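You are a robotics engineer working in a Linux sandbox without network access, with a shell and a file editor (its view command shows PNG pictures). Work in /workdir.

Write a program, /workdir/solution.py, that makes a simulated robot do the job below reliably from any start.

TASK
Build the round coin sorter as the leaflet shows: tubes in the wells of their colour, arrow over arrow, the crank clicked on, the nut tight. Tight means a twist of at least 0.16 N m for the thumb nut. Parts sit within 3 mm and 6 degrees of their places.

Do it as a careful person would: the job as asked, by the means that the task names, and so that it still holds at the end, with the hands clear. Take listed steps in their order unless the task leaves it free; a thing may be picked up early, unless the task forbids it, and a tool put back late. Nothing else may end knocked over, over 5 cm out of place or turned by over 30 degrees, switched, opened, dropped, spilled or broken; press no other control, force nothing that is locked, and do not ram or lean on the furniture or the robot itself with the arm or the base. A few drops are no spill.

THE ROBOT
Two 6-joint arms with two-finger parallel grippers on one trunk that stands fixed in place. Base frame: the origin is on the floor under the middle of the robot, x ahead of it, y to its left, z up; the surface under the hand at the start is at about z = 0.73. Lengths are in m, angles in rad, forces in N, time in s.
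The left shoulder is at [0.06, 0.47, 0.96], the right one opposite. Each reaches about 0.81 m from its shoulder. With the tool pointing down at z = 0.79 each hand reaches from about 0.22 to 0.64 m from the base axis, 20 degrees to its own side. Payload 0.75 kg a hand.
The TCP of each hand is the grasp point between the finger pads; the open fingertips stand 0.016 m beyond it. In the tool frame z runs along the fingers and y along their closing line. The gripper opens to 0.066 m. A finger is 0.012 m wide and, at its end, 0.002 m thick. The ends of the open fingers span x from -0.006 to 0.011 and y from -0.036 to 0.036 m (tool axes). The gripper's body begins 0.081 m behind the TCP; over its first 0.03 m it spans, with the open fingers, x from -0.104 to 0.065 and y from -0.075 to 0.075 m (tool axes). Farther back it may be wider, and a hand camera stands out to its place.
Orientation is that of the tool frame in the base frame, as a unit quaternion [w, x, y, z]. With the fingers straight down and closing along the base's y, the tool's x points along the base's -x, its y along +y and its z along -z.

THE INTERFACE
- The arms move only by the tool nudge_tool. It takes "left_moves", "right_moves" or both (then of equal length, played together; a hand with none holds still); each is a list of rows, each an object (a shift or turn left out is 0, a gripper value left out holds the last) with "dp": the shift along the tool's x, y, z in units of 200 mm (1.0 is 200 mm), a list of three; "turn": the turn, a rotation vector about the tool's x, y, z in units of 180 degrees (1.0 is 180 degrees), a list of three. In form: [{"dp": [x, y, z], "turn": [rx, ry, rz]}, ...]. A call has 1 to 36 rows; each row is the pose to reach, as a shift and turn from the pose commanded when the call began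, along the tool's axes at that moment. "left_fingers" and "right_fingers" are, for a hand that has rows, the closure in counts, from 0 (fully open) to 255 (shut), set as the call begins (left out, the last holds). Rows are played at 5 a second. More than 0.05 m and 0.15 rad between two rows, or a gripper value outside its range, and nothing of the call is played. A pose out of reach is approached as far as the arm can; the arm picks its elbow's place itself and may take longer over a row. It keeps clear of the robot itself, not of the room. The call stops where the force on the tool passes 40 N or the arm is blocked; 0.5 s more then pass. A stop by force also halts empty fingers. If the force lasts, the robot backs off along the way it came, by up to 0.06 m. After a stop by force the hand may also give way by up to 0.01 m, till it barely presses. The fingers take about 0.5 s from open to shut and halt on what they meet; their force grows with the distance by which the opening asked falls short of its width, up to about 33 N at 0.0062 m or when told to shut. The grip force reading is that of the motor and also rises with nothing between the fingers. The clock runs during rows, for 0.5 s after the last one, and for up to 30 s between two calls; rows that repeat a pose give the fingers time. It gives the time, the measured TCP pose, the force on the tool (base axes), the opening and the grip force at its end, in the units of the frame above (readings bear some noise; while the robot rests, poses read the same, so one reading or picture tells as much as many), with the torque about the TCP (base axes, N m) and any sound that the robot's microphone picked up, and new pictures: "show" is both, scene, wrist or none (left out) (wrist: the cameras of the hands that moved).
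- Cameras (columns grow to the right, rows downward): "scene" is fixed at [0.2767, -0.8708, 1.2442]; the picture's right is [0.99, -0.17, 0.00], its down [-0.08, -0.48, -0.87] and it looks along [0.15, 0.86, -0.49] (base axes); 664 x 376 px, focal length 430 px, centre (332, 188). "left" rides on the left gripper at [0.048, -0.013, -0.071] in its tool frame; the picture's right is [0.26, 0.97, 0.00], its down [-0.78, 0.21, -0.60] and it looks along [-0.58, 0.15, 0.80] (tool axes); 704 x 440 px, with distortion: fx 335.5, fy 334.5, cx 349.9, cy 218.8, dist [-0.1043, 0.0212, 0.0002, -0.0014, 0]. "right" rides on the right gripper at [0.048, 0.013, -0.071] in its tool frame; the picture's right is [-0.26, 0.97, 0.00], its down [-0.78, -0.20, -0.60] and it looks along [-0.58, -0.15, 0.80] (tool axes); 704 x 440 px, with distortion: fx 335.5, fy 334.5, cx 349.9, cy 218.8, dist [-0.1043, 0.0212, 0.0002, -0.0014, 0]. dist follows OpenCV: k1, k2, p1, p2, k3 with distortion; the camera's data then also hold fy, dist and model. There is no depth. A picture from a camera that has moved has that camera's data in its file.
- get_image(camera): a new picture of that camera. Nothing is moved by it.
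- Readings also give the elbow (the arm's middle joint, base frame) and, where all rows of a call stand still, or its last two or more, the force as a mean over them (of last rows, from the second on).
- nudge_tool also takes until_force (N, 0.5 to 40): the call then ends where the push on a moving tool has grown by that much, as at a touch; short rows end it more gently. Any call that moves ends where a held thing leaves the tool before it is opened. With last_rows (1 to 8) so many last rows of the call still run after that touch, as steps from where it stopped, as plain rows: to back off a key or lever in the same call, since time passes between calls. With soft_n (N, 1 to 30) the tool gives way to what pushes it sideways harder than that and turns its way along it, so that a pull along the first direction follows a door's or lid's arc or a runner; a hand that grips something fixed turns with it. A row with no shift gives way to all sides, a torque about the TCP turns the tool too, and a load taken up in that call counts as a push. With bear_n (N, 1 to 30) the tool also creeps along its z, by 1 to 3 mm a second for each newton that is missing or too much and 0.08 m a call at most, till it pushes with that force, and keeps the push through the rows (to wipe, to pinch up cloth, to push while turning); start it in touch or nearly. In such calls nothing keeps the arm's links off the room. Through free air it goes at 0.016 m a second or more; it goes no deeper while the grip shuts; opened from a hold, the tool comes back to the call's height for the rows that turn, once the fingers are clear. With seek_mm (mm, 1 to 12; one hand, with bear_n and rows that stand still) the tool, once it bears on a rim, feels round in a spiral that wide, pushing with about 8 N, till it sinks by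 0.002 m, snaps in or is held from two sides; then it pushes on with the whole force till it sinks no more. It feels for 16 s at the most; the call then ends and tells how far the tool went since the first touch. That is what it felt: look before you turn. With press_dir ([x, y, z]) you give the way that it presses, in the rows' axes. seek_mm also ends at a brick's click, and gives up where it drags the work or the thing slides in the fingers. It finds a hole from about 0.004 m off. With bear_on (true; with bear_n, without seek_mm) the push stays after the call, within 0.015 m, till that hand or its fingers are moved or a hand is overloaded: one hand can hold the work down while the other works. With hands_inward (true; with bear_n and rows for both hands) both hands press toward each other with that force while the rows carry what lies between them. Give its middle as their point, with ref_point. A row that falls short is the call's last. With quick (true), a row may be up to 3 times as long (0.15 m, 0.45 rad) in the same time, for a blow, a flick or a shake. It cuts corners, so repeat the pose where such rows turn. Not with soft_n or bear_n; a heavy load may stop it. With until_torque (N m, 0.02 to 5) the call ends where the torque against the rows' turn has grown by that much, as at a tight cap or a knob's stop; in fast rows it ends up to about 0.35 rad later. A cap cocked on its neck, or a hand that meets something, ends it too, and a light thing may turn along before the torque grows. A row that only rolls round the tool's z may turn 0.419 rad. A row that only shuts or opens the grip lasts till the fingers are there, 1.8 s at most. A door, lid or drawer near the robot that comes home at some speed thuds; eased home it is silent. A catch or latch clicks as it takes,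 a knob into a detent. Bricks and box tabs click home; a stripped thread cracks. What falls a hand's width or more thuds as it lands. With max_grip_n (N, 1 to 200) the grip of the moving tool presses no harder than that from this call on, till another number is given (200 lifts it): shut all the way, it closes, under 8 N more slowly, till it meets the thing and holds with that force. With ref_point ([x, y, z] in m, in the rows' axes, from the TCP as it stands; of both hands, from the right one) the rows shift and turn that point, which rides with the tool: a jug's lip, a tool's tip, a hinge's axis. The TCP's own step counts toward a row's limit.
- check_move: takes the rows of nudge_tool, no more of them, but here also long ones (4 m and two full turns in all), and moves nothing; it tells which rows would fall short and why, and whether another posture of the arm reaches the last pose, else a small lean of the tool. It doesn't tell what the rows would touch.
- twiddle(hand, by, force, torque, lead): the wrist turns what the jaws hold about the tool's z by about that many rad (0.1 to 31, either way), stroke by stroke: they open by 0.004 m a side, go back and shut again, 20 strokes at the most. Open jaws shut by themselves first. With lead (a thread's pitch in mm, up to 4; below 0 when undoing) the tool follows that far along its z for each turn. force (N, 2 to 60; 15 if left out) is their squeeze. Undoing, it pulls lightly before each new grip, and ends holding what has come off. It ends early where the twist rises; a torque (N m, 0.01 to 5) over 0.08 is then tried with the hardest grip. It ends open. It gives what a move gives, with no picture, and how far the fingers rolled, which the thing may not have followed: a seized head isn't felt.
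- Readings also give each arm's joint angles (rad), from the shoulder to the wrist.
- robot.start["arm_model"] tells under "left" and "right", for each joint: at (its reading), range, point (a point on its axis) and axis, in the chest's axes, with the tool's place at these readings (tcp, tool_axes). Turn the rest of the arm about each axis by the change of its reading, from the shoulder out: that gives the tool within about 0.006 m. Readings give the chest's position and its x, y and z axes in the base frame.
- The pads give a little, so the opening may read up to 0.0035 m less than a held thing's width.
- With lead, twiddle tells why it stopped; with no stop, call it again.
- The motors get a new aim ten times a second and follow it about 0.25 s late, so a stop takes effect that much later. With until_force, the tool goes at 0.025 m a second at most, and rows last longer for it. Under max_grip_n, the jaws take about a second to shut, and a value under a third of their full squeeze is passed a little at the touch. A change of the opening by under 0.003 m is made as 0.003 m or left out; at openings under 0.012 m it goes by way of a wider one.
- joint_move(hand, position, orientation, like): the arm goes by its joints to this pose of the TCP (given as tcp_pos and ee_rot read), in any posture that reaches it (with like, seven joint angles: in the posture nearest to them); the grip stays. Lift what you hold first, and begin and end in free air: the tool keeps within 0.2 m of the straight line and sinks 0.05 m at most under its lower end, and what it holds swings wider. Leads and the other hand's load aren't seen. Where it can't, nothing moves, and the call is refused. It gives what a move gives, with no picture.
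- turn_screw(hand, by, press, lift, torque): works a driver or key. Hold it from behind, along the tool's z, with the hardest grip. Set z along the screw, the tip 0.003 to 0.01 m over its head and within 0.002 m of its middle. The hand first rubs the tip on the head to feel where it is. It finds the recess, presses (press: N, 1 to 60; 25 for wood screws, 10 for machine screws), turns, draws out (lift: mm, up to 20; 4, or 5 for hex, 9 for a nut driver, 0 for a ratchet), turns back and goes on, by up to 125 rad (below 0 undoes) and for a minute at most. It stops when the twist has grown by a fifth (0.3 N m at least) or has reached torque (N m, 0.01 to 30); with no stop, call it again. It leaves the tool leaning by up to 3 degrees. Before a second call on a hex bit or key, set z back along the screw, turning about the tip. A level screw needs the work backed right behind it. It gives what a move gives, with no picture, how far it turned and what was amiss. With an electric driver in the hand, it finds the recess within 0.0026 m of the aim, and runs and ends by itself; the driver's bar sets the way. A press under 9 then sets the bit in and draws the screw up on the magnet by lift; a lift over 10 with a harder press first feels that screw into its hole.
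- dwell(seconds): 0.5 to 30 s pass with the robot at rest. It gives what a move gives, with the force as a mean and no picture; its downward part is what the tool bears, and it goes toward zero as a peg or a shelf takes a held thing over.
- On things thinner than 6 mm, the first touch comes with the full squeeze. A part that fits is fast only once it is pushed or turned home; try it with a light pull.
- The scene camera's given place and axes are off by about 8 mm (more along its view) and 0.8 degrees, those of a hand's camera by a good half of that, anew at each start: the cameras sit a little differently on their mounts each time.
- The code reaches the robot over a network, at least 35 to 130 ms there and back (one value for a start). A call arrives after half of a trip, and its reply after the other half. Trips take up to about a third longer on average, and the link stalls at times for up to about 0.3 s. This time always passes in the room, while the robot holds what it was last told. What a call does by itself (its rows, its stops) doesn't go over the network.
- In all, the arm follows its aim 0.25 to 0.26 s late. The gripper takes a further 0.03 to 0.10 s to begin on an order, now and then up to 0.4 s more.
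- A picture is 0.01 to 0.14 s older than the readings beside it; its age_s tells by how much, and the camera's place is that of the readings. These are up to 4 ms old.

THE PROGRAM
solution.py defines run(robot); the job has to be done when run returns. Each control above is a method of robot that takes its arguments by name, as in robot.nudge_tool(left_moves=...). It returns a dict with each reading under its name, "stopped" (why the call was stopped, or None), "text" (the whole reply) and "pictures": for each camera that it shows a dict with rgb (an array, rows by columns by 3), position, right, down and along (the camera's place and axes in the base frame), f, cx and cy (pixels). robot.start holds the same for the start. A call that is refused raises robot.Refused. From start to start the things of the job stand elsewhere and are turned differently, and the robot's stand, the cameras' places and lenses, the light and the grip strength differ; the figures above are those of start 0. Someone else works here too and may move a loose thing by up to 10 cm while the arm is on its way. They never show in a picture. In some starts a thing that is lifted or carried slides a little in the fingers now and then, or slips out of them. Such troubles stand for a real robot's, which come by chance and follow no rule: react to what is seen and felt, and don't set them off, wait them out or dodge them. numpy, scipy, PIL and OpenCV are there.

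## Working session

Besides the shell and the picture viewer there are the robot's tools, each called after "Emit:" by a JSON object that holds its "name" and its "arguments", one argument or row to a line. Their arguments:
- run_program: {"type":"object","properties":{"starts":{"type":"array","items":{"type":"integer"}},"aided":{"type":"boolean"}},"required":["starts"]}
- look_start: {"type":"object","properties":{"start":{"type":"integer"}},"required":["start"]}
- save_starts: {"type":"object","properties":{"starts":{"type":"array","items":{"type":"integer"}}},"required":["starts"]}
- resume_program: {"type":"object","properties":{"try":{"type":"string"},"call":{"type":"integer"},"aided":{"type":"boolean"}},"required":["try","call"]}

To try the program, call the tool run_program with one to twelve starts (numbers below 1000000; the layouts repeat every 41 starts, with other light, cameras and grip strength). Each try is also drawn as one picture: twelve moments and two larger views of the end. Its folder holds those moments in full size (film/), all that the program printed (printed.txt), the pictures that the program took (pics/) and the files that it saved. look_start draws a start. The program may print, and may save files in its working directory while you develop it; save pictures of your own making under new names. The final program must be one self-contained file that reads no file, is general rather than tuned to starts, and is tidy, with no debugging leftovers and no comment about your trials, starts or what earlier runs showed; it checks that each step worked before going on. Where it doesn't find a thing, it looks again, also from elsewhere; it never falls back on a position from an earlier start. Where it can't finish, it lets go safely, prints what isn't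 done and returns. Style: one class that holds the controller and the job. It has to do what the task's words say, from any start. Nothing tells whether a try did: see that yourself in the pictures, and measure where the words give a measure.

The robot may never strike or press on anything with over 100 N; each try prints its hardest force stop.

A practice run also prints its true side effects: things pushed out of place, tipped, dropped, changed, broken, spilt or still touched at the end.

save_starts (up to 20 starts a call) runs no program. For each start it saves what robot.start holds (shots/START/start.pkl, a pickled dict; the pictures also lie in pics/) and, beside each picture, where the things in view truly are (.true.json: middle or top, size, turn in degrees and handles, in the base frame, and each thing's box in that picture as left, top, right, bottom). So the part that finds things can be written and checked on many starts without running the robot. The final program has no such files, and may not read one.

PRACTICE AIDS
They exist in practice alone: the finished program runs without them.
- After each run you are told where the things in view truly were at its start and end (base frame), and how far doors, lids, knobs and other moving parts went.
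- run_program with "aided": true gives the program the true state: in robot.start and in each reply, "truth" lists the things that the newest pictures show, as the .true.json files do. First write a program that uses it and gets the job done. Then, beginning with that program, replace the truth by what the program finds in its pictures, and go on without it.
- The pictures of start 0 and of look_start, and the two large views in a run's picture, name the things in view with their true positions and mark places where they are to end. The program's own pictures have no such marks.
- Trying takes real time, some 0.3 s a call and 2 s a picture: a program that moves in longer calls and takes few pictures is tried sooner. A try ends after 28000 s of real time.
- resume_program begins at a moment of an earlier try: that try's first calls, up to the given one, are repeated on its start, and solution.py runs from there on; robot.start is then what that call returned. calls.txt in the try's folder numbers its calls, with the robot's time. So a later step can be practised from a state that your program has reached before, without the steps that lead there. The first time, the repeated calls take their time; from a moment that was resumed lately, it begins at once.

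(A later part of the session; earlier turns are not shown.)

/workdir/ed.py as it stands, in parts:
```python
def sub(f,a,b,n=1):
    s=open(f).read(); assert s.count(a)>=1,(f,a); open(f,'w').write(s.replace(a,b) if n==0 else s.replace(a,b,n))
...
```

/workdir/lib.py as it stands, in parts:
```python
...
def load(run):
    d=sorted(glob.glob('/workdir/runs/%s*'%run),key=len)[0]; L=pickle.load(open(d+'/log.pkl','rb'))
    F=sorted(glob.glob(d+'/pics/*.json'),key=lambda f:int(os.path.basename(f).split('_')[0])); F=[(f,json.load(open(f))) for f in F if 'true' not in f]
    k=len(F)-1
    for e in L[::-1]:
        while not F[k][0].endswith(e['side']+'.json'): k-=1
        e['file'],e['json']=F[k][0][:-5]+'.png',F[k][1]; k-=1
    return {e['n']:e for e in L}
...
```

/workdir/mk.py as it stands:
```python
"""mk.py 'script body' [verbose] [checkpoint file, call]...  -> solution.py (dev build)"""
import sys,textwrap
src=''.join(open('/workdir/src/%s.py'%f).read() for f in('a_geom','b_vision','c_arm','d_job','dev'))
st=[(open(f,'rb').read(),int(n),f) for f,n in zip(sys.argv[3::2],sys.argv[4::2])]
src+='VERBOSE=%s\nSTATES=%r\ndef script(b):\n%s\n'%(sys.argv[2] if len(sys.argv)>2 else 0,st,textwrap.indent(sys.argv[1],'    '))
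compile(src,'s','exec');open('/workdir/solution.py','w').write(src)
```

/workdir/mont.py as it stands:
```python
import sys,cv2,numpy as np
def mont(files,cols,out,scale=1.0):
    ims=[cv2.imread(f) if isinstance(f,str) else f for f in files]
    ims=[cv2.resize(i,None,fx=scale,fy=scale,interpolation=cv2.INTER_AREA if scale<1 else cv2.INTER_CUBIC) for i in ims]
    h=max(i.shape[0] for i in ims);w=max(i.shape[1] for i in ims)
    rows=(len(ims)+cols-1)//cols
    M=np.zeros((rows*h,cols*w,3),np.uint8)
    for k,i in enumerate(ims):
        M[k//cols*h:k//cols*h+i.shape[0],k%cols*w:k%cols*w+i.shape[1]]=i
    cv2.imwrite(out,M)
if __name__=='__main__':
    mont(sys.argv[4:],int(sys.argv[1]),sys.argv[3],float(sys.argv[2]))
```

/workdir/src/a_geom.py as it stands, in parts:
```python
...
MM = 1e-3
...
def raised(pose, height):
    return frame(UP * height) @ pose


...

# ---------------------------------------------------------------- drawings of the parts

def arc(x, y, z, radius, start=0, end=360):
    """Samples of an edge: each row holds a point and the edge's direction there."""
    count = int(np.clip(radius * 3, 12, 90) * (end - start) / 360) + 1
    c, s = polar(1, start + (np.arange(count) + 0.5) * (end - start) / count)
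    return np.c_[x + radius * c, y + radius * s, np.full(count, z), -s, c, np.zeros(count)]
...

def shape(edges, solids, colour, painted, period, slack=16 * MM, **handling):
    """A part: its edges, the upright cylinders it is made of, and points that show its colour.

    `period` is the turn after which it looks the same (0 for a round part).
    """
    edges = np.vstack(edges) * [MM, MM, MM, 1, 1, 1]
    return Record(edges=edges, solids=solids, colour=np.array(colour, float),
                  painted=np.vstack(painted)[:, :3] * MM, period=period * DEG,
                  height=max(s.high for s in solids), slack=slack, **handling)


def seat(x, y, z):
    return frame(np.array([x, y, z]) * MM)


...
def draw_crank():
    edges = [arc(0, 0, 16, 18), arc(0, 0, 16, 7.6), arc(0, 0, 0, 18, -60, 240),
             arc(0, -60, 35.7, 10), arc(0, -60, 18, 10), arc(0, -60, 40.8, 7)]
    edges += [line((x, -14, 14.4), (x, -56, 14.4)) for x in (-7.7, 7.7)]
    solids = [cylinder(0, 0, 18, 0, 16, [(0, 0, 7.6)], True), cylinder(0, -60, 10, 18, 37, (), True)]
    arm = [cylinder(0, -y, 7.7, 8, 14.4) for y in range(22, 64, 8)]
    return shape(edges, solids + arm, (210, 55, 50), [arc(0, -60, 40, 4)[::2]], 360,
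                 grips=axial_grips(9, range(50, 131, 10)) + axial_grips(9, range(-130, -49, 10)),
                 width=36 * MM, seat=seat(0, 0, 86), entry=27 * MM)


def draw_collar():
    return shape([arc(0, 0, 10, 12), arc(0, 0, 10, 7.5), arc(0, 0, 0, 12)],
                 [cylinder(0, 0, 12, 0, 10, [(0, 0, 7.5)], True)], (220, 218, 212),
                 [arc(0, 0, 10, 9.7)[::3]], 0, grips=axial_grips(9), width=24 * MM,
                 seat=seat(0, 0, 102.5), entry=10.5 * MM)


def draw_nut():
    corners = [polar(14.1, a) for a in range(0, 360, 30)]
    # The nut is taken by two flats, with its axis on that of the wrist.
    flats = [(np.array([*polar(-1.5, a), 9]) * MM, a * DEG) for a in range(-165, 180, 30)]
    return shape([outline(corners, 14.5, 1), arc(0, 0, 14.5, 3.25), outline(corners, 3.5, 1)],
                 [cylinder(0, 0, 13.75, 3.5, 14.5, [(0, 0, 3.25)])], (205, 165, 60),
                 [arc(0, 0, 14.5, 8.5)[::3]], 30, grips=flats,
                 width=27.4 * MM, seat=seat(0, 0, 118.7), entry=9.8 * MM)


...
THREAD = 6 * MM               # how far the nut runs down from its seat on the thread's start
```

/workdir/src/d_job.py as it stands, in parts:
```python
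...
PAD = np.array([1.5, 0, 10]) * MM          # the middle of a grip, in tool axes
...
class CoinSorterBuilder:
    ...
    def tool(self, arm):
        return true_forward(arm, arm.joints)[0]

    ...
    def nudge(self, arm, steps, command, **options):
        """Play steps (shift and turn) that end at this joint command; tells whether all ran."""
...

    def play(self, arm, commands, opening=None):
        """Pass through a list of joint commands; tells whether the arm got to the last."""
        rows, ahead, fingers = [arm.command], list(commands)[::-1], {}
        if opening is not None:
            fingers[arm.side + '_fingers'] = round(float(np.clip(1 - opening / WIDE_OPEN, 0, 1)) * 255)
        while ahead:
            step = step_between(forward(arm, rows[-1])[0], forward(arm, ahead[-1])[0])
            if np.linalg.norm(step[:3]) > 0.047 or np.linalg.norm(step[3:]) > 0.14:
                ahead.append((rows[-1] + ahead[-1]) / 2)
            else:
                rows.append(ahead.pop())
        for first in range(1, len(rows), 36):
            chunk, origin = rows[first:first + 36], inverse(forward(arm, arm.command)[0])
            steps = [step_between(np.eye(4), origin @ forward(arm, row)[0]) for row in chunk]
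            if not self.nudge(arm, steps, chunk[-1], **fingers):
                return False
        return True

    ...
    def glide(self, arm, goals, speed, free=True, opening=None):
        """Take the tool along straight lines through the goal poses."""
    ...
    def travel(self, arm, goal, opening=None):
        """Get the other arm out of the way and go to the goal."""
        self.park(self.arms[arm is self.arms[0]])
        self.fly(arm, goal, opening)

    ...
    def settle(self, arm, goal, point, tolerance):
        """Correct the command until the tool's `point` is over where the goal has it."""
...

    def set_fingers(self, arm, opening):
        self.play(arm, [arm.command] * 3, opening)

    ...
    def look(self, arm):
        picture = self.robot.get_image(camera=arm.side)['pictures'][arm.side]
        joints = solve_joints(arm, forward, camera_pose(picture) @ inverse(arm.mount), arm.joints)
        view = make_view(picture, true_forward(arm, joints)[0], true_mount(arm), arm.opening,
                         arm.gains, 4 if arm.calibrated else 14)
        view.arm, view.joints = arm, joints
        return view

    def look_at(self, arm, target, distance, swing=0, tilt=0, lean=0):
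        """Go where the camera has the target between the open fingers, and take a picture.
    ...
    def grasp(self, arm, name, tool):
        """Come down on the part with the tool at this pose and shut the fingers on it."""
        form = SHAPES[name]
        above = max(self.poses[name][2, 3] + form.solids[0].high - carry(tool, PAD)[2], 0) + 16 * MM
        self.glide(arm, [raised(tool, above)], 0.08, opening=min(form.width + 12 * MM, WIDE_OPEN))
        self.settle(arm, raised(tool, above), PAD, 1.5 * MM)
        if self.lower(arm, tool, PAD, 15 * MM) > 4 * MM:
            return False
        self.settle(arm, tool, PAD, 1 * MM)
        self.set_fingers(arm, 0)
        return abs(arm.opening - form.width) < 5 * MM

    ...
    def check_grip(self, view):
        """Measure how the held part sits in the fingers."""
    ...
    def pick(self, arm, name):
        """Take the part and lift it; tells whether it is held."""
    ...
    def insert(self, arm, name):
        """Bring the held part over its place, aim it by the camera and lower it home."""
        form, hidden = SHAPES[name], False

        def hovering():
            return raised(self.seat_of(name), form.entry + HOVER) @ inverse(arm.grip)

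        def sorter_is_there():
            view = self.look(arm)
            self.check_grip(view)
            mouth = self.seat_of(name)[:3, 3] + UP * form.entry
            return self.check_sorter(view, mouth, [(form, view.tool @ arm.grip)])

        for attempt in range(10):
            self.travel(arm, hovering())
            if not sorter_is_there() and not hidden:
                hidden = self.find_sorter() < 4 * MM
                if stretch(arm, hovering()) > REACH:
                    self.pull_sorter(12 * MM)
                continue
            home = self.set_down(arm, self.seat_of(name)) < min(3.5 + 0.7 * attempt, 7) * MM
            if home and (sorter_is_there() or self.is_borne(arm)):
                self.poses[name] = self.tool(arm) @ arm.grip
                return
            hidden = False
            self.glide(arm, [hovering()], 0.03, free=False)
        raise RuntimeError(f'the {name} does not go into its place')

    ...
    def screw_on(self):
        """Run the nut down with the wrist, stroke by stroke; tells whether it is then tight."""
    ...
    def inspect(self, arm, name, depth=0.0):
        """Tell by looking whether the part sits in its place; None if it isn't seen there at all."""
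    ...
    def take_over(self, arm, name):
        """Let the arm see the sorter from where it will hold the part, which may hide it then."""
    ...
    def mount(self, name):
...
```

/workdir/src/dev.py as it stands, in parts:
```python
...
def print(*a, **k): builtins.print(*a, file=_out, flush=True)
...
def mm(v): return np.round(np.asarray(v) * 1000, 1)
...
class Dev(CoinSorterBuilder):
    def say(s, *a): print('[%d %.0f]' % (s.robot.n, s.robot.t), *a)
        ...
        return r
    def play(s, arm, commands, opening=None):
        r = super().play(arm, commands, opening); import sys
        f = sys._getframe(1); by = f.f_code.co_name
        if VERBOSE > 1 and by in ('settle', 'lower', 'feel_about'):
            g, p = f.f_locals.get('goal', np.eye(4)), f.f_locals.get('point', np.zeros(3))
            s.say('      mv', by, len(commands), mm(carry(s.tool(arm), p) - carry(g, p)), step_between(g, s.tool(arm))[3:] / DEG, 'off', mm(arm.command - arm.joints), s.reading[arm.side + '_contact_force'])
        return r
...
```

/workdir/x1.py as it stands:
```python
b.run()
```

```bash
cd /workdir; cat > t30.py <<'E'
from lib import *
d=sorted(glob.glob('runs/*'))[-1]
print(open(d+'/log.txt').read()[-1800:])
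L=load(d[5:])
ns=sorted(L); print(ns)
ims=[cv2.resize(cv2.imread(L[n]['file']),None,fx=.7,fy=.7) for n in ns[-6:]]
while len(ims)<6: ims.append(ims[0]*0)
cv2.imwrite('v/m.png',np.vstack([np.hstack(ims[i:i+3]) for i in (0,3)]))
E
python3 t30.py
```

```text
resumed runs/033_start90/ck_crank.pkl
[461 772]   plan crank right yaw 50 tilt 16 stretch 0.415 0.571
[464 780]   sorter n564 s0.73 d[-0.6 -0.5 -0.1] r[ 0.  -0.1  0. ] 
[464 780]   plan crank right yaw 50 tilt 16 stretch 0.415 0.570
[466 784]   plan crank right yaw 50 tilt 16 stretch 0.413 0.570
[468 787]    settle 1 [-0.   1.3  1.7] [-0.2 -0.7  0.3]
[470 790]    lower (0.015,) [0.5 0.5 0.2] [-0.2 -0.5 -0.2] off [  1.3 -18.1   0.8 -13.4  -6.3   6.2] [-6.9, -4.5, 5.4] 0.048
[470 790]    settle 0 [0.5 0.5 0.2] [-0.2 -0.5 -0.2]
[471 792]   grasp crank True 35.7 36.0
[472 794] picked 35.7 8.2
[473 794]   grip n130 s0.76 d[ 1.1 -0.1 -0.1] r[-0.2  0.1 -0.4]
[474 797] 5 [ 443.2 -206.8  868.9] 35.7 8.4
[475 797]   grip n130 s0.73 d[ 0. -0.  0.] r[0.1 0.1 0.2]
[476 800] 6 [ 444.5 -209.6  889.4] 35.7 8.4
[477 800]   grip n130 s0.73 d[-0.  0.  0.] r[ 0. -0. -0.]
[478 803] 7 [ 444.8 -208.   908.6] 35.7 8.3
[479 803]   grip n130 s0.73 d[ 0. -0. -0.] r[-0.  0.  0.]
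[480 806] 8 [ 443.3 -208.1  929.1] 35.7 8.7
[481 806]   grip n130 s0.75 d[ 0. -0. -0.] r[ 0.1 -0.  -0. ]
[481 806] == checkpoint end

[464, 466, 473, 475, 477, 479, 481]
```

View /workdir/v/m.png

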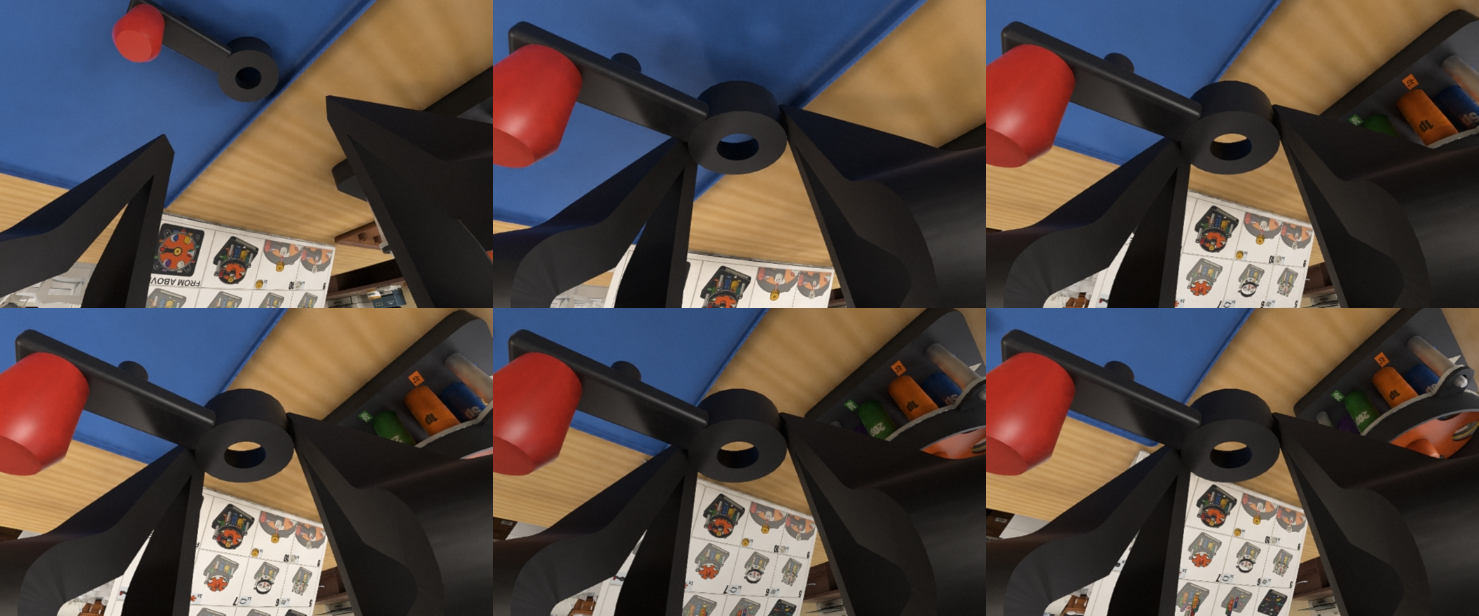

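```bash
cd /workdir; cat > x2.py <<'E'
name='crank'
arm=b.arms[0]
b.nudge(arm,[np.zeros(6)],arm.command,max_grip_n=GRIP)
b.take_over(arm,name)
b.pick(arm,name)
b.say('picked', mm(arm.opening), b.reading['right_grasp_force'])
v=b.look(arm); b.check_grip(v)
top=b.tool(arm)
try:
    for k in (5,6,7,8,2,8,2,8,2,8):
        b.glide(arm,[raised(top,0.02*k)],0.1,free=False)
        b.say(k,mm(b.tool(arm)[:3,3]),mm(arm.opening), b.reading['right_grasp_force'])
        v=b.look(arm); b.check_grip(v)
except Slipped as e:
    b.say('slipped',mm(b.tool(arm)[:3,3])); b.look_at(arm,np.array([.42,-.26,.735]),0.3)
E
python3 mk.py "$(sed s/GRIP/200/ x2.py)" 0 runs/033_start90/ck_crank.pkl 460
```

```text
(no output)
```

Emit:
{"name": "resume_program", "arguments": {
  "try": "033_start90",
  "call": 460
}}

```text
start 90: the program ran to its end; ended at 832 s after 35 calls; force stops 0; side effects: cs crank is still touched; picture: runs/036_start90/film.png
truly, at the start (base frame, m): round coin sorter base middle [0.508, -0.042, 0.741], turned -85.0 degrees; five pence tube middle [0.45, 0.328, 0.771], turned -90.0 degrees; one penny tube middle [0.37, 0.394, 0.771], turned -90.0 degrees; twenty pence tube middle [0.45, 0.196, 0.771], turned -90.0 degrees; one pound tube middle [0.37, 0.262, 0.771], turned -90.0 degrees; ten pence tube middle [0.45, 0.394, 0.771], turned -90.0 degrees; two pence tube middle [0.37, 0.328, 0.771], turned -90.0 degrees; fifty pence tube middle [0.37, 0.196, 0.771], turned -90.0 degrees; two pound tube middle [0.45, 0.262, 0.771], turned -90.0 degrees; pillar middle [0.555, 0.25, 0.78], turned -90.0 degrees; pillar middle [0.62, 0.25, 0.78], turned -90.0 degrees; pillar middle [0.555, 0.19, 0.78], turned -90.0 degrees; pillar middle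 [0.62, 0.19, 0.78], turned -90.0 degrees; gauge plate middle [0.57, -0.276, 0.766], turned -92.0 degrees; hopper ring middle [0.393, -0.373, 0.746], turned -92.0 degrees; coin wheel middle [0.59, 0.357, 0.747], turned -90.0 degrees
truly, at the end (base frame, m): round coin sorter base middle [0.416, 0.033, 0.741], turned -92.0 degrees; five pence tube middle [0.37, 0.014, 0.773], turned -90.0 degrees; one penny tube middle [0.396, -0.015, 0.773], turned -77.0 degrees; twenty pence tube middle [0.437, -0.016, 0.773], turned -81.0 degrees; one pound tube middle [0.465, 0.011, 0.773], turned -90.0 degrees; ten pence tube middle [0.467, 0.051, 0.773], turned -91.0 degrees; two pence tube middle [0.439, 0.08, 0.773], turned -91.0 degrees; fifty pence tube middle [0.399, 0.081, 0.773], turned -91.0 degrees; two pound tube middle [0.371, 0.054, 0.773], turned -90.0 degrees; pillar middle [0.478, -0.032, 0.784], turned -93.0 degrees; pillar middle [0.354, -0.028, 0.784], turned -93.0 degrees; pillar middle [0.482, 0.093, 0.784], turned -91.0 degrees; pillar middle [0.357, 0.096, 0.784], turned -95.0 degrees; gauge plate middle [0.41, 0.033, 0.848], turned -91.0 degrees; hopper ring middle [0.417, 0.032, 0.832], turned -92.0 degrees; coin wheel middle [0.417, 0.033, 0.833], turned -91.0 degrees
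real 116 s built 16
```

```bash
cd /workdir; python3 t30.py; cp v/m.png v/m1.png; python3 mk.py "$(sed s/GRIP/10/ x2.py)" 0 runs/033_start90/ck_crank.pkl 460
```

```text
resumed runs/033_start90/ck_crank.pkl
[464 780]   sorter n568 s0.74 d[-0.6 -0.5 -0.1] r[ 0.  -0.1  0. ] 
[473 793]   grasp crank True 35.0 36.0
[474 795] picked 35.0 28.0
[475 795]   grip n132 s0.73 d[ 0.9  0.9 -0.7] r[-0.4 -1.1 -1. ]
[476 798] 5 [ 443.  -205.5  869.9] 35.0 27.8
[477 798]   grip n129 s0.71 d[ 0.  -0.  -0.1] r[0.2 0.2 0.5]
[478 801] 6 [ 442.7 -208.1  890.2] 35.0 27.8
[479 801]   grip n129 s0.71 d[-0. -0.  0.] r[-0.  0. -0.]
[480 804] 7 [ 442.4 -205.6  911.1] 35.0 28.0
[481 804]   grip n129 s0.74 d[ 0.  0. -0.] r[0.1 0.  0. ]
[482 807] 8 [ 443.4 -207.6  930.6] 35.0 27.9
[483 807]   grip n129 s0.71 d[-0.  0. -0.] r[ 0.  -0.1 -0.1]
[484 811] 2 [ 446.1 -207.4  813.2] 35.0 28.9
[485 811]   grip n129 s0.74 d[-0.  0.  0.] r[-0.1 -0.  -0.1]
[486 815] 8 [ 442.6 -207.   932.3] 35.0 27.8
[487 815]   grip n129 s0.73 d[-0.  0.  0.] r[0. 0. 0.]
[488 819] 2 [ 443.8 -205.2  812.6] 35.0 27.5
[489 819]   grip n129 s0.75 d[-0. -0. -0.] r[-0. -0. -0.]
[490 823] 8 [ 441.8 -206.2  929.8] 35.0 28.2
[491 823]   grip n129 s0.71 d[-0. -0.  0.] r[ 0.1 -0.   0. ]
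[492 827] 2 [ 444.6 -206.8  812.2] 35.0 28.2
[493 827]   grip n129 s0.72 d[-0.  0.  0.] r[-0.1 -0.  -0.1]
[494 832] 8 [ 443.6 -208.2  930.4] 35.0 28.4
[495 832]   grip n129 s0.74 d[-0. -0. -0.] r[0.1 0.  0.1]
[495 832] == checkpoint end

[464, 466, 475, 477, 479, 481, 483, 485, 487, 489, 491, 493, 495]
```

Emit:
{"name": "resume_program", "arguments": {
  "try": "033_start90",
  "call": 460
}}

```text
start 90: the program ran to its end; ended at 830 s after 34 calls; force stops 0; side effects: cs crank is still touched; picture: runs/037_start90/film.png
truly, at the start (base frame, m): round coin sorter base middle [0.508, -0.042, 0.741], turned -85.0 degrees; five pence tube middle [0.45, 0.328, 0.771], turned -90.0 degrees; one penny tube middle [0.37, 0.394, 0.771], turned -90.0 degrees; twenty pence tube middle [0.45, 0.196, 0.771], turned -90.0 degrees; one pound tube middle [0.37, 0.262, 0.771], turned -90.0 degrees; ten pence tube middle [0.45, 0.394, 0.771], turned -90.0 degrees; two pence tube middle [0.37, 0.328, 0.771], turned -90.0 degrees; fifty pence tube middle [0.37, 0.196, 0.771], turned -90.0 degrees; two pound tube middle [0.45, 0.262, 0.771], turned -90.0 degrees; pillar middle [0.555, 0.25, 0.78], turned -90.0 degrees; pillar middle [0.62, 0.25, 0.78], turned -90.0 degrees; pillar middle [0.555, 0.19, 0.78], turned -90.0 degrees; pillar middle [0.62, 0.19, 0.78], turned -90.0 degrees; gauge plate middle [0.57, -0.276, 0.766], turned -92.0 degrees; hopper ring middle [0.393, -0.373, 0.746], turned -92.0 degrees; coin wheel middle [0.59, 0.357, 0.747], turned -90.0 degrees
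truly, at the end (base frame, m): round coin sorter base middle [0.416, 0.033, 0.741], turned -92.0 degrees; five pence tube middle [0.37, 0.014, 0.773], turned -90.0 degrees; one penny tube middle [0.396, -0.015, 0.773], turned -77.0 degrees; twenty pence tube middle [0.437, -0.016, 0.773], turned -81.0 degrees; one pound tube middle [0.465, 0.011, 0.773], turned -90.0 degrees; ten pence tube middle [0.467, 0.051, 0.773], turned -91.0 degrees; two pence tube middle [0.439, 0.08, 0.773], turned -91.0 degrees; fifty pence tube middle [0.399, 0.081, 0.773], turned -91.0 degrees; two pound tube middle [0.371, 0.054, 0.773], turned -90.0 degrees; pillar middle [0.478, -0.032, 0.784], turned -93.0 degrees; pillar middle [0.354, -0.028, 0.784], turned -93.0 degrees; pillar middle [0.482, 0.093, 0.784], turned -91.0 degrees; pillar middle [0.357, 0.096, 0.784], turned -95.0 degrees; gauge plate middle [0.41, 0.033, 0.848], turned -91.0 degrees; hopper ring middle [0.417, 0.032, 0.832], turned -92.0 degrees; coin wheel middle [0.417, 0.033, 0.833], turned -91.0 degrees
real 113 s built 16
```

```bash
cd /workdir; python3 t30.py
```

```text
resumed runs/033_start90/ck_crank.pkl
[464 780]   sorter n565 s0.76 d[-0.3 -0.3  0. ] r[-0.  -0.1  0. ] 
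[472 793]   grasp crank True 35.7 36.0
[473 795] picked 35.7 8.5
[474 795]   grip n130 s0.68 d[ 1.1  0.7 -0.2] r[-0.2 -0.5  0.8]
[475 798] 5 [ 440.9 -207.1  868.7] 35.7 8.3
[476 798]   grip n130 s0.74 d[ 0.1  0.  -0.1] r[0.4 0.5 1. ]
[477 801] 6 [ 443.3 -208.9  889.2] 35.7 8.4
[478 801]   grip n130 s0.74 d[-0. -0.  0.] r[ 0. -0.  0.]
[479 804] 7 [ 441.2 -208.   908.6] 35.7 8.8
[480 804]   grip n130 s0.69 d[-0. -0. -0.] r[ 0.1 -0.  -0. ]
[481 808] 8 [ 442.5 -208.6  928.7] 35.7 8.4
[482 808]   grip n130 s0.73 d[-0.  0.  0.] r[-0.1  0.   0. ]
[483 812] 2 [ 445.2 -207.4  811.4] 35.7 8.3
[484 812]   grip n130 s0.73 d[-0. -0. -0.] r[-0.  -0.  -0.1]
[485 815] 8 [ 442.9 -209.3  928.1] 35.7 8.2
[486 815]   grip n130 s0.72 d[-0.  0. -0.] r[0.1 0.  0.1]
[487 819] 2 [ 445.6 -208.5  812.6] 35.7 8.8
[488 819]   grip n130 s0.75 d[-0.  0.  0.] r[-0.  -0.1 -0.1]
[489 823] 8 [ 441.6 -208.4  927.2] 35.7 7.9
[490 823]   grip n130 s0.74 d[ 0. -0. -0.] r[0.  0.1 0.1]
[491 826] 2 [ 444.  -206.7  811.4] 35.7 8.2
[492 826]   grip n130 s0.73 d[-0. -0.  0.] r[-0.  -0.1 -0.1]
[493 830] 8 [ 440.4 -207.3  927.1] 35.7 8.4
[494 830]   grip n130 s0.72 d[-0. -0.  0.] r[0.  0.  0.1]
[494 830] == checkpoint end

[464, 466, 474, 476, 478, 480, 482, 484, 486, 488, 490, 492, 494]
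```

```bash
cd /workdir; cat > x2.py <<'E'
name='crank'
arm=b.arms[0]
b.take_over(arm,name)
old=b.nudge
def nud(arm,steps,command,**o):
    if o.get('right_fingers')==255: o['max_grip_n']=GRIP
    return old(arm,steps,command,**o)
b.nudge=nud
b.pick(arm,name)
del b.nudge
b.say('picked', mm(arm.opening), b.reading['right_grasp_force'])
v=b.look(arm); b.check_grip(v)
top=b.tool(arm)
try:
    for k in range(1,9):
        b.glide(arm,[raised(top,0.02*k)],0.1,free=False)
        b.say(k,mm(b.tool(arm)[:3,3]),mm(arm.opening), b.reading['right_grasp_force'])
        v=b.look(arm); b.check_grip(v)
except Slipped as e:
    b.say('slipped',mm(b.tool(arm)[:3,3])); b.look_at(arm,np.array([.42,-.26,.735]),0.3)
E
python3 mk.py "$(sed s/GRIP/10/ x2.py)" 0 runs/033_start90/ck_crank.pkl 460
```

```text
(no output)
```

Emit:
{"name": "resume_program", "arguments": {
  "try": "033_start90",
  "call": 460
}}

```text
start 90: the program ran to its end; ended at 816 s after 29 calls; force stops 0; side effects: cs crank is still touched; picture: runs/038_start90/film.png
truly, at the start (base frame, m): round coin sorter base middle [0.508, -0.042, 0.741], turned -85.0 degrees; five pence tube middle [0.45, 0.328, 0.771], turned -90.0 degrees; one penny tube middle [0.37, 0.394, 0.771], turned -90.0 degrees; twenty pence tube middle [0.45, 0.196, 0.771], turned -90.0 degrees; one pound tube middle [0.37, 0.262, 0.771], turned -90.0 degrees; ten pence tube middle [0.45, 0.394, 0.771], turned -90.0 degrees; two pence tube middle [0.37, 0.328, 0.771], turned -90.0 degrees; fifty pence tube middle [0.37, 0.196, 0.771], turned -90.0 degrees; two pound tube middle [0.45, 0.262, 0.771], turned -90.0 degrees; pillar middle [0.555, 0.25, 0.78], turned -90.0 degrees; pillar middle [0.62, 0.25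, 0.78], turned -90.0 degrees; pillar middle [0.555, 0.19, 0.78], turned -90.0 degrees; pillar middle [0.62, 0.19, 0.78], turned -90.0 degrees; gauge plate middle [0.57, -0.276, 0.766], turned -92.0 degrees; hopper ring middle [0.393, -0.373, 0.746], turned -92.0 degrees; coin wheel middle [0.59, 0.357, 0.747], turned -90.0 degrees
truly, at the end (base frame, m): round coin sorter base middle [0.416, 0.033, 0.741], turned -92.0 degrees; five pence tube middle [0.37, 0.014, 0.773], turned -90.0 degrees; one penny tube middle [0.396, -0.015, 0.773], turned -77.0 degrees; twenty pence tube middle [0.437, -0.016, 0.773], turned -81.0 degrees; one pound tube middle [0.465, 0.011, 0.773], turned -90.0 degrees; ten pence tube middle [0.467, 0.051, 0.773], turned -91.0 degrees; two pence tube middle [0.439, 0.08, 0.773], turned -91.0 degrees; fifty pence tube middle [0.399, 0.081, 0.773], turned -91.0 degrees; two pound tube middle [0.371, 0.054, 0.773], turned -90.0 degrees; pillar middle [0.478, -0.032, 0.784], turned -93.0 degrees; pillar middle [0.354, -0.028, 0.784], turned -93.0 degrees; pillar middle [0.482, 0.093, 0.784], turned -91.0 degrees; pillar middle [0.357, 0.096, 0.784], turned -95.0 degrees; gauge plate middle [0.41, 0.033, 0.848], turned -91.0 degrees; hopper ring middle [0.417, 0.032, 0.832], turned -92.0 degrees; coin wheel middle [0.417, 0.033, 0.833], turned -91.0 degrees
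real 82 s built 16
```

```bash
cd /workdir; python3 t30.py
```

```text
resumed runs/033_start90/ck_crank.pkl
[463 780]   sorter n572 s0.75 d[-0.7 -0.2  0. ] r[ 0.  -0.1  0.1] 
[471 792]   grasp crank True 35.7 36.0
[472 794] picked 35.7 7.9
[473 794]   grip n132 s0.68 d[ 0.8 -0.4  0.4] r[-0.1 -0.5  0.3]
[474 797] 1 [ 444.1 -207.5  790.3] 35.7 8.1
[475 797]   grip n132 s0.74 d[ 0.2 -0.  -0.2] r[0.4 0.3 0.9]
[476 799] 2 [ 444.1 -209.7  810.6] 35.7 8.0
[477 799]   grip n132 s0.73 d[ 0. -0.  0.] r[-0.   0.1  0.1]
[478 802] 3 [ 445.3 -209.7  830.2] 35.7 8.2
[479 802]   grip n132 s0.73 d[-0.  0.  0.] r[ 0.1 -0.  -0. ]
[480 805] 4 [ 445.2 -211.4  849.9] 35.7 7.4
[481 805]   grip n132 s0.75 d[-0.  0.  0.] r[ 0. -0.  0.]
[482 808] 5 [ 443.2 -207.5  871. ] 35.7 8.1
[483 808]   grip n135 s0.67 d[ 0.6  0.  -0.1] r[-0.4 -3.  -1.8]
[484 811] 6 [ 444.9 -210.   890. ] 35.7 8.2
[485 811]   grip n134 s0.68 d[ 0. -0. -0.] r[0.  0.  0.1]
[486 813] 7 [ 443.7 -209.5  910.2] 35.7 8.4
[487 813]   grip n134 s0.72 d[-0.  0. -0.] r[ 0.1 -0.1 -0.1]
[488 816] 8 [ 443.9 -209.   930.4] 35.7 8.2
[489 816]   grip n134 s0.69 d[ 0. -0. -0.] r[-0.   0.   0.1]
[489 816] == checkpoint end

[463, 465, 473, 475, 477, 479, 481, 483, 485, 487, 489]
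```

```bash
cd /workdir; sed -i 's/b.say(k,mm(b.tool(arm)\[:3,3\]).*$/pass/' x2.py; python3 mk.py "$(sed s/GRIP/200/ x2.py)" 0 runs/033_start90/ck_crank.pkl 460
```

```text
(no output)
```

Emit:
{"name": "resume_program", "arguments": {
  "try": "033_start90",
  "call": 460
}}

```text
start 90: the program ran to its end; ended at 817 s after 28 calls; force stops 0; side effects: cs crank is still touched; picture: runs/039_start90/film.png
truly, at the start (base frame, m): round coin sorter base middle [0.508, -0.042, 0.741], turned -85.0 degrees; five pence tube middle [0.45, 0.328, 0.771], turned -90.0 degrees; one penny tube middle [0.37, 0.394, 0.771], turned -90.0 degrees; twenty pence tube middle [0.45, 0.196, 0.771], turned -90.0 degrees; one pound tube middle [0.37, 0.262, 0.771], turned -90.0 degrees; ten pence tube middle [0.45, 0.394, 0.771], turned -90.0 degrees; two pence tube middle [0.37, 0.328, 0.771], turned -90.0 degrees; fifty pence tube middle [0.37, 0.196, 0.771], turned -90.0 degrees; two pound tube middle [0.45, 0.262, 0.771], turned -90.0 degrees; pillar middle [0.555, 0.25, 0.78], turned -90.0 degrees; pillar middle [0.62, 0.25, 0.78], turned -90.0 degrees; pillar middle [0.555, 0.19, 0.78], turned -90.0 degrees; pillar middle [0.62, 0.19, 0.78], turned -90.0 degrees; gauge plate middle [0.57, -0.276, 0.766], turned -92.0 degrees; hopper ring middle [0.393, -0.373, 0.746], turned -92.0 degrees; coin wheel middle [0.59, 0.357, 0.747], turned -90.0 degrees
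truly, at the end (base frame, m): round coin sorter base middle [0.416, 0.033, 0.741], turned -92.0 degrees; five pence tube middle [0.37, 0.014, 0.773], turned -90.0 degrees; one penny tube middle [0.396, -0.015, 0.773], turned -77.0 degrees; twenty pence tube middle [0.437, -0.016, 0.773], turned -81.0 degrees; one pound tube middle [0.465, 0.011, 0.773], turned -90.0 degrees; ten pence tube middle [0.467, 0.051, 0.773], turned -91.0 degrees; two pence tube middle [0.439, 0.08, 0.773], turned -91.0 degrees; fifty pence tube middle [0.399, 0.081, 0.773], turned -91.0 degrees; two pound tube middle [0.371, 0.054, 0.773], turned -90.0 degrees; pillar middle [0.478, -0.032, 0.784], turned -93.0 degrees; pillar middle [0.354, -0.028, 0.784], turned -93.0 degrees; pillar middle [0.482, 0.093, 0.784], turned -91.0 degrees; pillar middle [0.357, 0.096, 0.784], turned -95.0 degrees; gauge plate middle [0.41, 0.033, 0.848], turned -91.0 degrees; hopper ring middle [0.417, 0.032, 0.832], turned -92.0 degrees; coin wheel middle [0.417, 0.033, 0.833], turned -91.0 degrees
real 91 s built 16
```

```bash
cd /workdir; python3 t30.py; cp v/m.png v/m1.png; python3 mk.py "$(sed s/GRIP/12/ x2.py)" 0 runs/033_start90/ck_crank.pkl 460
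```

```text
resumed runs/033_start90/ck_crank.pkl
[463 780]   sorter n571 s0.75 d[-0.7 -0.3 -0.1] r[ 0.  -0.1  0.1] 
[470 791]   grasp crank True 35.3 36.0
[471 792] picked 35.3 28.1
[472 792]   grip n128 s0.65 d[0.4 0.1 0. ] r[-0.3 -0.6 -0.1]
[474 795]   grip n129 s0.74 d[ 0.2 -0.  -0.3] r[0.4 0.4 1.1]
[476 798]   grip n129 s0.74 d[ 0. -0.  0.] r[0. 0. 0.]
[478 801]   grip n129 s0.74 d[-0.  0.  0.] r[0. 0. 0.]
[480 804]   grip n129 s0.74 d[-0.  0.  0.] r[-0.  0. -0.]
[482 808]   grip n129 s0.74 d[ 0. -0. -0.] r[0. 0. 0.]
[484 810]   grip n129 s0.73 d[-0.  0.  0.] r[ 0.  0. -0.]
[486 814]   grip n129 s0.73 d[ 0.  -0.  -0.1] r[ 0.2 -0.1 -0. ]
[488 816]   grip n129 s0.72 d[0. 0. 0.] r[-0.1  0.1  0. ]
[488 816] == checkpoint end

[463, 465, 472, 474, 476, 478, 480, 482, 484, 486, 488]
```

Emit:
{"name": "resume_program", "arguments": {
  "try": "033_start90",
  "call": 460
}}

```text
start 90: the program ran to its end; ended at 819 s after 30 calls; force stops 0; side effects: cs crank is still touched; picture: runs/040_start90/film.png
truly, at the start (base frame, m): round coin sorter base middle [0.508, -0.042, 0.741], turned -85.0 degrees; five pence tube middle [0.45, 0.328, 0.771], turned -90.0 degrees; one penny tube middle [0.37, 0.394, 0.771], turned -90.0 degrees; twenty pence tube middle [0.45, 0.196, 0.771], turned -90.0 degrees; one pound tube middle [0.37, 0.262, 0.771], turned -90.0 degrees; ten pence tube middle [0.45, 0.394, 0.771], turned -90.0 degrees; two pence tube middle [0.37, 0.328, 0.771], turned -90.0 degrees; fifty pence tube middle [0.37, 0.196, 0.771], turned -90.0 degrees; two pound tube middle [0.45, 0.262, 0.771], turned -90.0 degrees; pillar middle [0.555, 0.25, 0.78], turned -90.0 degrees; pillar middle [0.62, 0.25, 0.78], turned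 -90.0 degrees; pillar middle [0.555, 0.19, 0.78], turned -90.0 degrees; pillar middle [0.62, 0.19, 0.78], turned -90.0 degrees; gauge plate middle [0.57, -0.276, 0.766], turned -92.0 degrees; hopper ring middle [0.393, -0.373, 0.746], turned -92.0 degrees; coin wheel middle [0.59, 0.357, 0.747], turned -90.0 degrees
truly, at the end (base frame, m): round coin sorter base middle [0.416, 0.033, 0.741], turned -92.0 degrees; five pence tube middle [0.37, 0.014, 0.773], turned -90.0 degrees; one penny tube middle [0.396, -0.015, 0.773], turned -77.0 degrees; twenty pence tube middle [0.437, -0.016, 0.773], turned -81.0 degrees; one pound tube middle [0.465, 0.011, 0.773], turned -90.0 degrees; ten pence tube middle [0.467, 0.051, 0.773], turned -91.0 degrees; two pence tube middle [0.439, 0.08, 0.773], turned -91.0 degrees; fifty pence tube middle [0.399, 0.081, 0.773], turned -91.0 degrees; two pound tube middle [0.371, 0.054, 0.773], turned -90.0 degrees; pillar middle [0.478, -0.032, 0.784], turned -93.0 degrees; pillar middle [0.354, -0.028, 0.784], turned -93.0 degrees; pillar middle [0.482, 0.093, 0.784], turned -91.0 degrees; pillar middle [0.357, 0.096, 0.784], turned -95.0 degrees; gauge plate middle [0.41, 0.033, 0.848], turned -91.0 degrees; hopper ring middle [0.417, 0.032, 0.832], turned -92.0 degrees; coin wheel middle [0.417, 0.033, 0.833], turned -91.0 degrees
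real 100 s built 16
```

```bash
cd /workdir; python3 t30.py
```

```text
resumed runs/033_start90/ck_crank.pkl
[463 780]   sorter n572 s0.73 d[-0.6 -0.4 -0.1] r[ 0.  -0.1  0. ] 
[472 793]   grasp crank True 35.7 36.0
[473 794] picked 35.7 11.2
[474 794]   grip n132 s0.75 d[ 0.3 -0.3 -0.4] r[ 0.2 -0.2  0.7]
[476 798]   grip n132 s0.75 d[ 0.  0. -0.] r[-0.  0.  0.]
[478 800]   grip n132 s0.75 d[ 0. -0.  0.] r[0.  0.  0.1]
[480 804]   grip n132 s0.75 d[-0.  0.  0.] r[0. 0. 0.]
[482 806]   grip n132 s0.73 d[-0. -0.  0.] r[ 0.1 -0.   0. ]
[484 809]   grip n132 s0.73 d[ 0. -0. -0.] r[-0. -0. -0.]
[486 812]   grip n132 s0.75 d[-0. -0.  0.] r[0. 0. 0.]
[488 816]   grip n132 s0.74 d[ 0.  0. -0.] r[-0.  0.  0.]
[490 819]   grip n132 s0.75 d[-0. -0. -0.] r[ 0. -0.  0.]
[490 819] == checkpoint end

[463, 465, 474, 476, 478, 480, 482, 484, 486, 488, 490]
```

```bash
cd /workdir; cat ed.py; python3 - <<'E'
from ed import *
sub(A,"def shape(edges, solids, colour, painted, period, slack=16 * MM, **handling):","def shape(edges, solids, colour, painted, period, slack=16 * MM, squeeze=FULL_SQUEEZE, **handling):")
sub(A,"height=max(s.high for s in solids), slack=slack, **handling)","height=max(s.high for s in solids), slack=slack, squeeze=squeeze, **handling)")
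sub(A,"""# ---------------------------------------------------------------- drawings of the parts
""","""# ---------------------------------------------------------------- drawings of the parts

FULL_SQUEEZE = 200            # N: no limit
LIGHT_SQUEEZE = 11            # N: to carry a low, round part, which a hard grip may shoot out

""")
sub(A,"width=36 * MM, seat=seat(0, 0, 86), entry=27 * MM)","width=36 * MM, seat=seat(0, 0, 86), entry=27 * MM, squeeze=LIGHT_SQUEEZE)")
sub(A,"seat=seat(0, 0, 102.5), entry=10.5 * MM)","seat=seat(0, 0, 102.5), entry=10.5 * MM, squeeze=LIGHT_SQUEEZE)")
sub(A,"width=27.4 * MM, seat=seat(0, 0, 118.7), entry=9.8 * MM)","width=27.4 * MM, seat=seat(0, 0, 118.7), entry=9.8 * MM, squeeze=LIGHT_SQUEEZE)")
sub(D,"def play(self, arm, commands, opening=None):","def play(self, arm, commands, opening=None, **options):")
sub(D,"rows, ahead, fingers = [arm.command], list(commands)[::-1], {}","rows, ahead = [arm.command], list(commands)[::-1]")
sub(D,"fingers[arm.side + '_fingers'] =","options[arm.side + '_fingers'] =")
sub(D,"chunk[-1], **fingers)","chunk[-1], **options)")
sub(D,"""    def set_fingers(self, arm, opening):
        self.play(arm, [arm.command] * 3, opening)""","""    def set_fingers(self, arm, opening, squeeze=FULL_SQUEEZE):
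        self.play(arm, [arm.command] * 3, opening, max_grip_n=squeeze)""")
sub(D,"""        self.settle(arm, tool, PAD, 1 * MM)
        self.set_fingers(arm, 0)""","""        self.settle(arm, tool, PAD, 1 * MM)
        self.set_fingers(arm, 0, form.squeeze)""")
sub(D,"""            self.travel(arm, hovering())
            if not sorter_is_there()""","""            self.travel(arm, hovering())
            if form.squeeze < FULL_SQUEEZE:
                self.set_fingers(arm, 0)
            if not sorter_is_there()""")
sub(V,"""    def play(s, arm, commands, opening=None):
        r = super().play(arm, commands, opening)""","""    def play(s, arm, commands, opening=None, **o):
        r = super().play(arm, commands, opening, **o)""")
E
cat > x2.py <<'E'
for name in ('crank','collar','thumb nut'): b.mount(name)
b.say(b.screw_on(), b.inspect(b.builder,'thumb nut',THREAD))
E
python3 mk.py "$(cat x2.py)" 0 runs/033_start90/ck_crank.pkl 460
```

```text
def sub(f,a,b,n=1):
    s=open(f).read(); assert s.count(a)>=1,(f,a); open(f,'w').write(s.replace(a,b) if n==0 else s.replace(a,b,n))
def between(f,a,b,new):
    s=open(f).read(); i=s.index(a); j=s.index(b,i) if b else len(s); open(f,'w').write(s[:i]+new+s[j:])
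A,B,C,D,V='src/a_geom.py','src/b_vision.py','src/c_arm.py','src/d_job.py','src/dev.py'
```

Emit:
{"name": "resume_program", "arguments": {
  "try": "033_start90",
  "call": 460
}}

```text
start 90: the program ran to its end; ended at 1048 s after 144 calls; force stops 0; side effects: none; picture: runs/041_start90/film.png
truly, at the start (base frame, m): round coin sorter base middle [0.508, -0.042, 0.741], turned -85.0 degrees; five pence tube middle [0.45, 0.328, 0.771], turned -90.0 degrees; one penny tube middle [0.37, 0.394, 0.771], turned -90.0 degrees; twenty pence tube middle [0.45, 0.196, 0.771], turned -90.0 degrees; one pound tube middle [0.37, 0.262, 0.771], turned -90.0 degrees; ten pence tube middle [0.45, 0.394, 0.771], turned -90.0 degrees; two pence tube middle [0.37, 0.328, 0.771], turned -90.0 degrees; fifty pence tube middle [0.37, 0.196, 0.771], turned -90.0 degrees; two pound tube middle [0.45, 0.262, 0.771], turned -90.0 degrees; pillar middle [0.555, 0.25, 0.78], turned -90.0 degrees; pillar middle [0.62, 0.25, 0.78], turned -90.0 degrees; pillar middle [0.555, 0.19, 0.78], turned -90.0 degrees; pillar middle [0.62, 0.19, 0.78], turned -90.0 degrees; gauge plate middle [0.57, -0.276, 0.766], turned -92.0 degrees; hopper ring middle [0.393, -0.373, 0.746], turned -92.0 degrees; coin wheel middle [0.59, 0.357, 0.747], turned -90.0 degrees
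truly, at the end (base frame, m): round coin sorter base middle [0.416, 0.033, 0.741], turned -92.0 degrees; five pence tube middle [0.37, 0.014, 0.773], turned -90.0 degrees; one penny tube middle [0.396, -0.015, 0.773], turned -77.0 degrees; twenty pence tube middle [0.437, -0.016, 0.773], turned -81.0 degrees; one pound tube middle [0.465, 0.011, 0.773], turned -90.0 degrees; ten pence tube middle [0.467, 0.051, 0.773], turned -91.0 degrees; two pence tube middle [0.439, 0.08, 0.773], turned -91.0 degrees; fifty pence tube middle [0.399, 0.081, 0.773], turned -91.0 degrees; two pound tube middle [0.371, 0.054, 0.773], turned -90.0 degrees; pillar middle [0.479, -0.031, 0.784], turned -60.0 degrees; pillar middle [0.355, -0.028, 0.784], turned -96.0 degrees; pillar middle [0.482, 0.093, 0.784], turned -78.0 degrees; pillar middle [0.358, 0.097, 0.784], turned -101.0 degrees; gauge plate middle [0.409, 0.033, 0.848], turned -92.0 degrees; hopper ring middle [0.418, 0.032, 0.832], turned -92.0 degrees; coin wheel middle [0.417, 0.032, 0.833], turned -86.0 degrees
real 635 s built 19
```

```bash
cd /workdir; cut -c1-170 runs/041_start90/log.txt
```

```text
resumed runs/033_start90/ck_crank.pkl
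[460 771] == checkpoint crank
[463 780]   sorter n570 s0.74 d[-0.6 -0.4 -0. ] r[-0.1 -0.1  0.1] 
[474 795]   grasp crank True 35.7 36.0
[478 802]   grip n133 s0.65 d[0.9 0.5 0.5] r[-1.  -0.3 -1.4]
[478 802]   sorter n315 s0.72 d[ 0.3 -0.4  0.2] r[ 0.1  0.  -0.1] 
[489 815]   grip n108 s0.66 d[-1.2 -0.1  2.6] r[ 0.7  0.4 -1.2]
[489 815]   sorter n278 s0.53 d[-0.2  0.   0. ] r[ 0.1 -0.2 -0.1] 
   ~~ 495 heard: snap
[496 825]   CLICK True 7
[500 831]   sorter n827 s0.69 d[-0.1  0.5 -0.6] r[ 0.1 -0.1  0.2] 
[500 831] INSPECT crank True [ 0.1 -0.6 -1. ] [ 0.  -0.1 -0.8] real 129
[500 831] == checkpoint collar
[507 842]   grasp collar True 22.9 24.0
[511 850]   grip n60 s0.97 d[ 0.6 -0.8  0.3] r[ 0.   0.  -0.1]
[511 850]   sorter n506 s0.65 d[ 0.1 -0.5  0.5] r[-0.  -0.1 -0. ] 
[518 857]   grip n51 s0.94 d[ 0. -0. -0.] r[-0.1 -0.2  0. ]
[518 857]   sorter n466 s0.53 d[ 0.  -0.2  0.3] r[-0.1  0.  -0.1] 
[522 863]   sorter n960 s0.68 d[-0.3  0.2 -0.5] r[ 0.1 -0.1  0.2] 
[522 863] INSPECT collar True [-0.7 -0.5  0.7] [ 0.2 -0.2 -0. ] real 176
[522 863] == checkpoint thumb nut
[531 878]   grasp thumb nut True 26.7 27.4
[535 887]   grip n60 s0.97 d[-0.2 -0.1  0.6] r[ 0.1 -0.2  0.1]
[535 887]   sorter n564 s0.67 d[-0.  0.  0.] r[ 0.  -0.1  0.1] 
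[542 894]   grip n60 s0.95 d[-0. -0.  0.] r[ 0.1 -0.1  0. ]
[542 894]   sorter n516 s0.61 d[-0.1 -0.   0.1] r[-0.1 -0.   0. ] 
[546 899]   sorter n929 s0.68 d[ 0.1  0.1 -0.7] r[ 0.1 -0.1 -0. ] 
[546 899] INSPECT thumb nut True [-0.3 -0.   0.6] [ 0.2 -0.3  1.1] real 236
[546 899] == checkpoint screw
[549 908]   sorter n890 s0.68 d[0.7 0.  0.6] r[-0.  -0.2  0. ] 
[551 912]    roll -2.80 q6 -2.793 True [ 0.8  0.5 41. ] T -0.04 [5.8, -7.0, 5.1] 43.1
[554 916]    grip_nut left True 25.1
[555 923]    roll 2.40 q6 2.390 True [-0.3 -0.   9.1] T 0.06 [-9.1, 10.7, 0.6] 25.1
[557 928]    roll -2.80 q6 -2.793 True [-0.1  0.7  7. ] T -0.05 [4.6, -6.5, 3.2] 44.0
[561 932]    grip_nut left True 26.4
[562 942]    roll 2.40 q6 2.393 True [ 0.6 -0.9 16.4] T 0.09 [-1.1, 1.3, -4.7] 26.4
[564 947]    roll -2.80 q6 -2.796 True [ 0.2 -1.5 16.6] T -0.06 [11.4, -13.9, 0.3] 43.4
[566 950]    grip_nut left True 26.4
[567 956]    roll 2.40 q6 2.396 True [ 0.4  0.5 10.4] T 0.07 [-4.0, 4.2, 3.5] 26.4
[569 961]    roll -2.80 q6 -2.794 True [-0.5  1.6  5.9] T -0.02 [-9.6, 11.7, -1.1] 43.4
[571 963]    grip_nut left True 25.4
[572 974]    roll 2.40 q6 2.393 True [-0.2 -0.5 13.2] T 0.09 [-5.7, 7.1, -7.2] 25.4
[574 979]    roll -2.80 q6 -2.796 True [ 0.5 -0.2 13.2] T -0.01 [16.7, -19.3, 0.0] 43.4
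[575 980]    grip_nut left True 27.0
[576 990]    roll 2.40 q6 2.394 True [ 0.5 -0.1 15.3] T 0.02 [-3.8, 4.7, -6.2] 27.0
[578 995]    roll -2.80 q6 -2.793 True [ 1.1 -0.7 17.8] T -0.04 [10.8, -13.1, 0.2] 43.1
[580 998]    grip_nut left True 26.4
[581 1004]    roll 2.40 q6 2.395 True [-0.7  0.7  7.8] T 0.05 [-14.3, 17.2, -0.5] 26.4
[583 1009]    roll -2.80 q6 -2.794 True [-0.5  0.8  8.3] T -0.04 [-13.1, 15.4, -0.7] 43.4
[585 1012]    grip_nut left True 26.4
[586 1022]    roll 2.40 q6 2.401 True [ 0.5 -0.2 11.8] T 0.06 [-0.7, 1.7, -7.2] 26.4
[588 1027]    roll -2.80 q6 -2.798 True [ 1.6 -1.6 15.8] T -0.03 [2.7, -4.0, -2.6] 43.4
[591 1031]    grip_nut left True 26.4
   !! stopped 592 stopped in row 10 (left hand): the torque grew by the amount asked; the commanded pose is now the measured one
[593 1035]    roll 2.40 q6 -1.197 False [1.1 1.  8.3] T -0.06 [5.2, -5.5, 0.8] 26.4
[594 1036]    roll -1.16 q6 -1.161 True [0.5 0.9 8. ] T 0.05 [3.8, -3.5, -1.7] 26.4
[595 1037]    roll -1.12 q6 -1.122 True [0.5 0.9 7.9] T 0.06 [1.4, -2.0, -1.4] 26.4
[596 1038]    roll -1.08 q6 -1.086 True [0.5 0.8 8. ] T 0.1 [1.4, -1.6, -0.4] 26.4
[597 1038]    roll -1.04 q6 -1.052 True [0.6 0.8 8.3] T 0.21 [2.7, -2.3, 0.0] 26.4
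[598 1040]    roll -1.00 q6 -1.018 True [0.7 0.7 8.5] T 0.28 [1.6, -1.3, -1.2] 26.4
[599 1040]    roll -0.96 q6 -0.977 True [0.9 0.6 8.9] T 0.35 [-0.9, 2.0, -2.5] 26.4
[602 1045]   SCREW True
[604 1048]   sorter n962 s0.53 d[ 0.2  0.7 -0.4] r[-0.1 -0.3 -0. ] 
[604 1048] INSPECT thumb nut True [-0.8  0.  -4.5] [-0.  -0.2  5.4] real 636
[604 1048] True True
[604 1048] == checkpoint end
```

```bash
cd /workdir; python3 mk.py "$(cat x1.py)" 1
```

```text
(no output)
```

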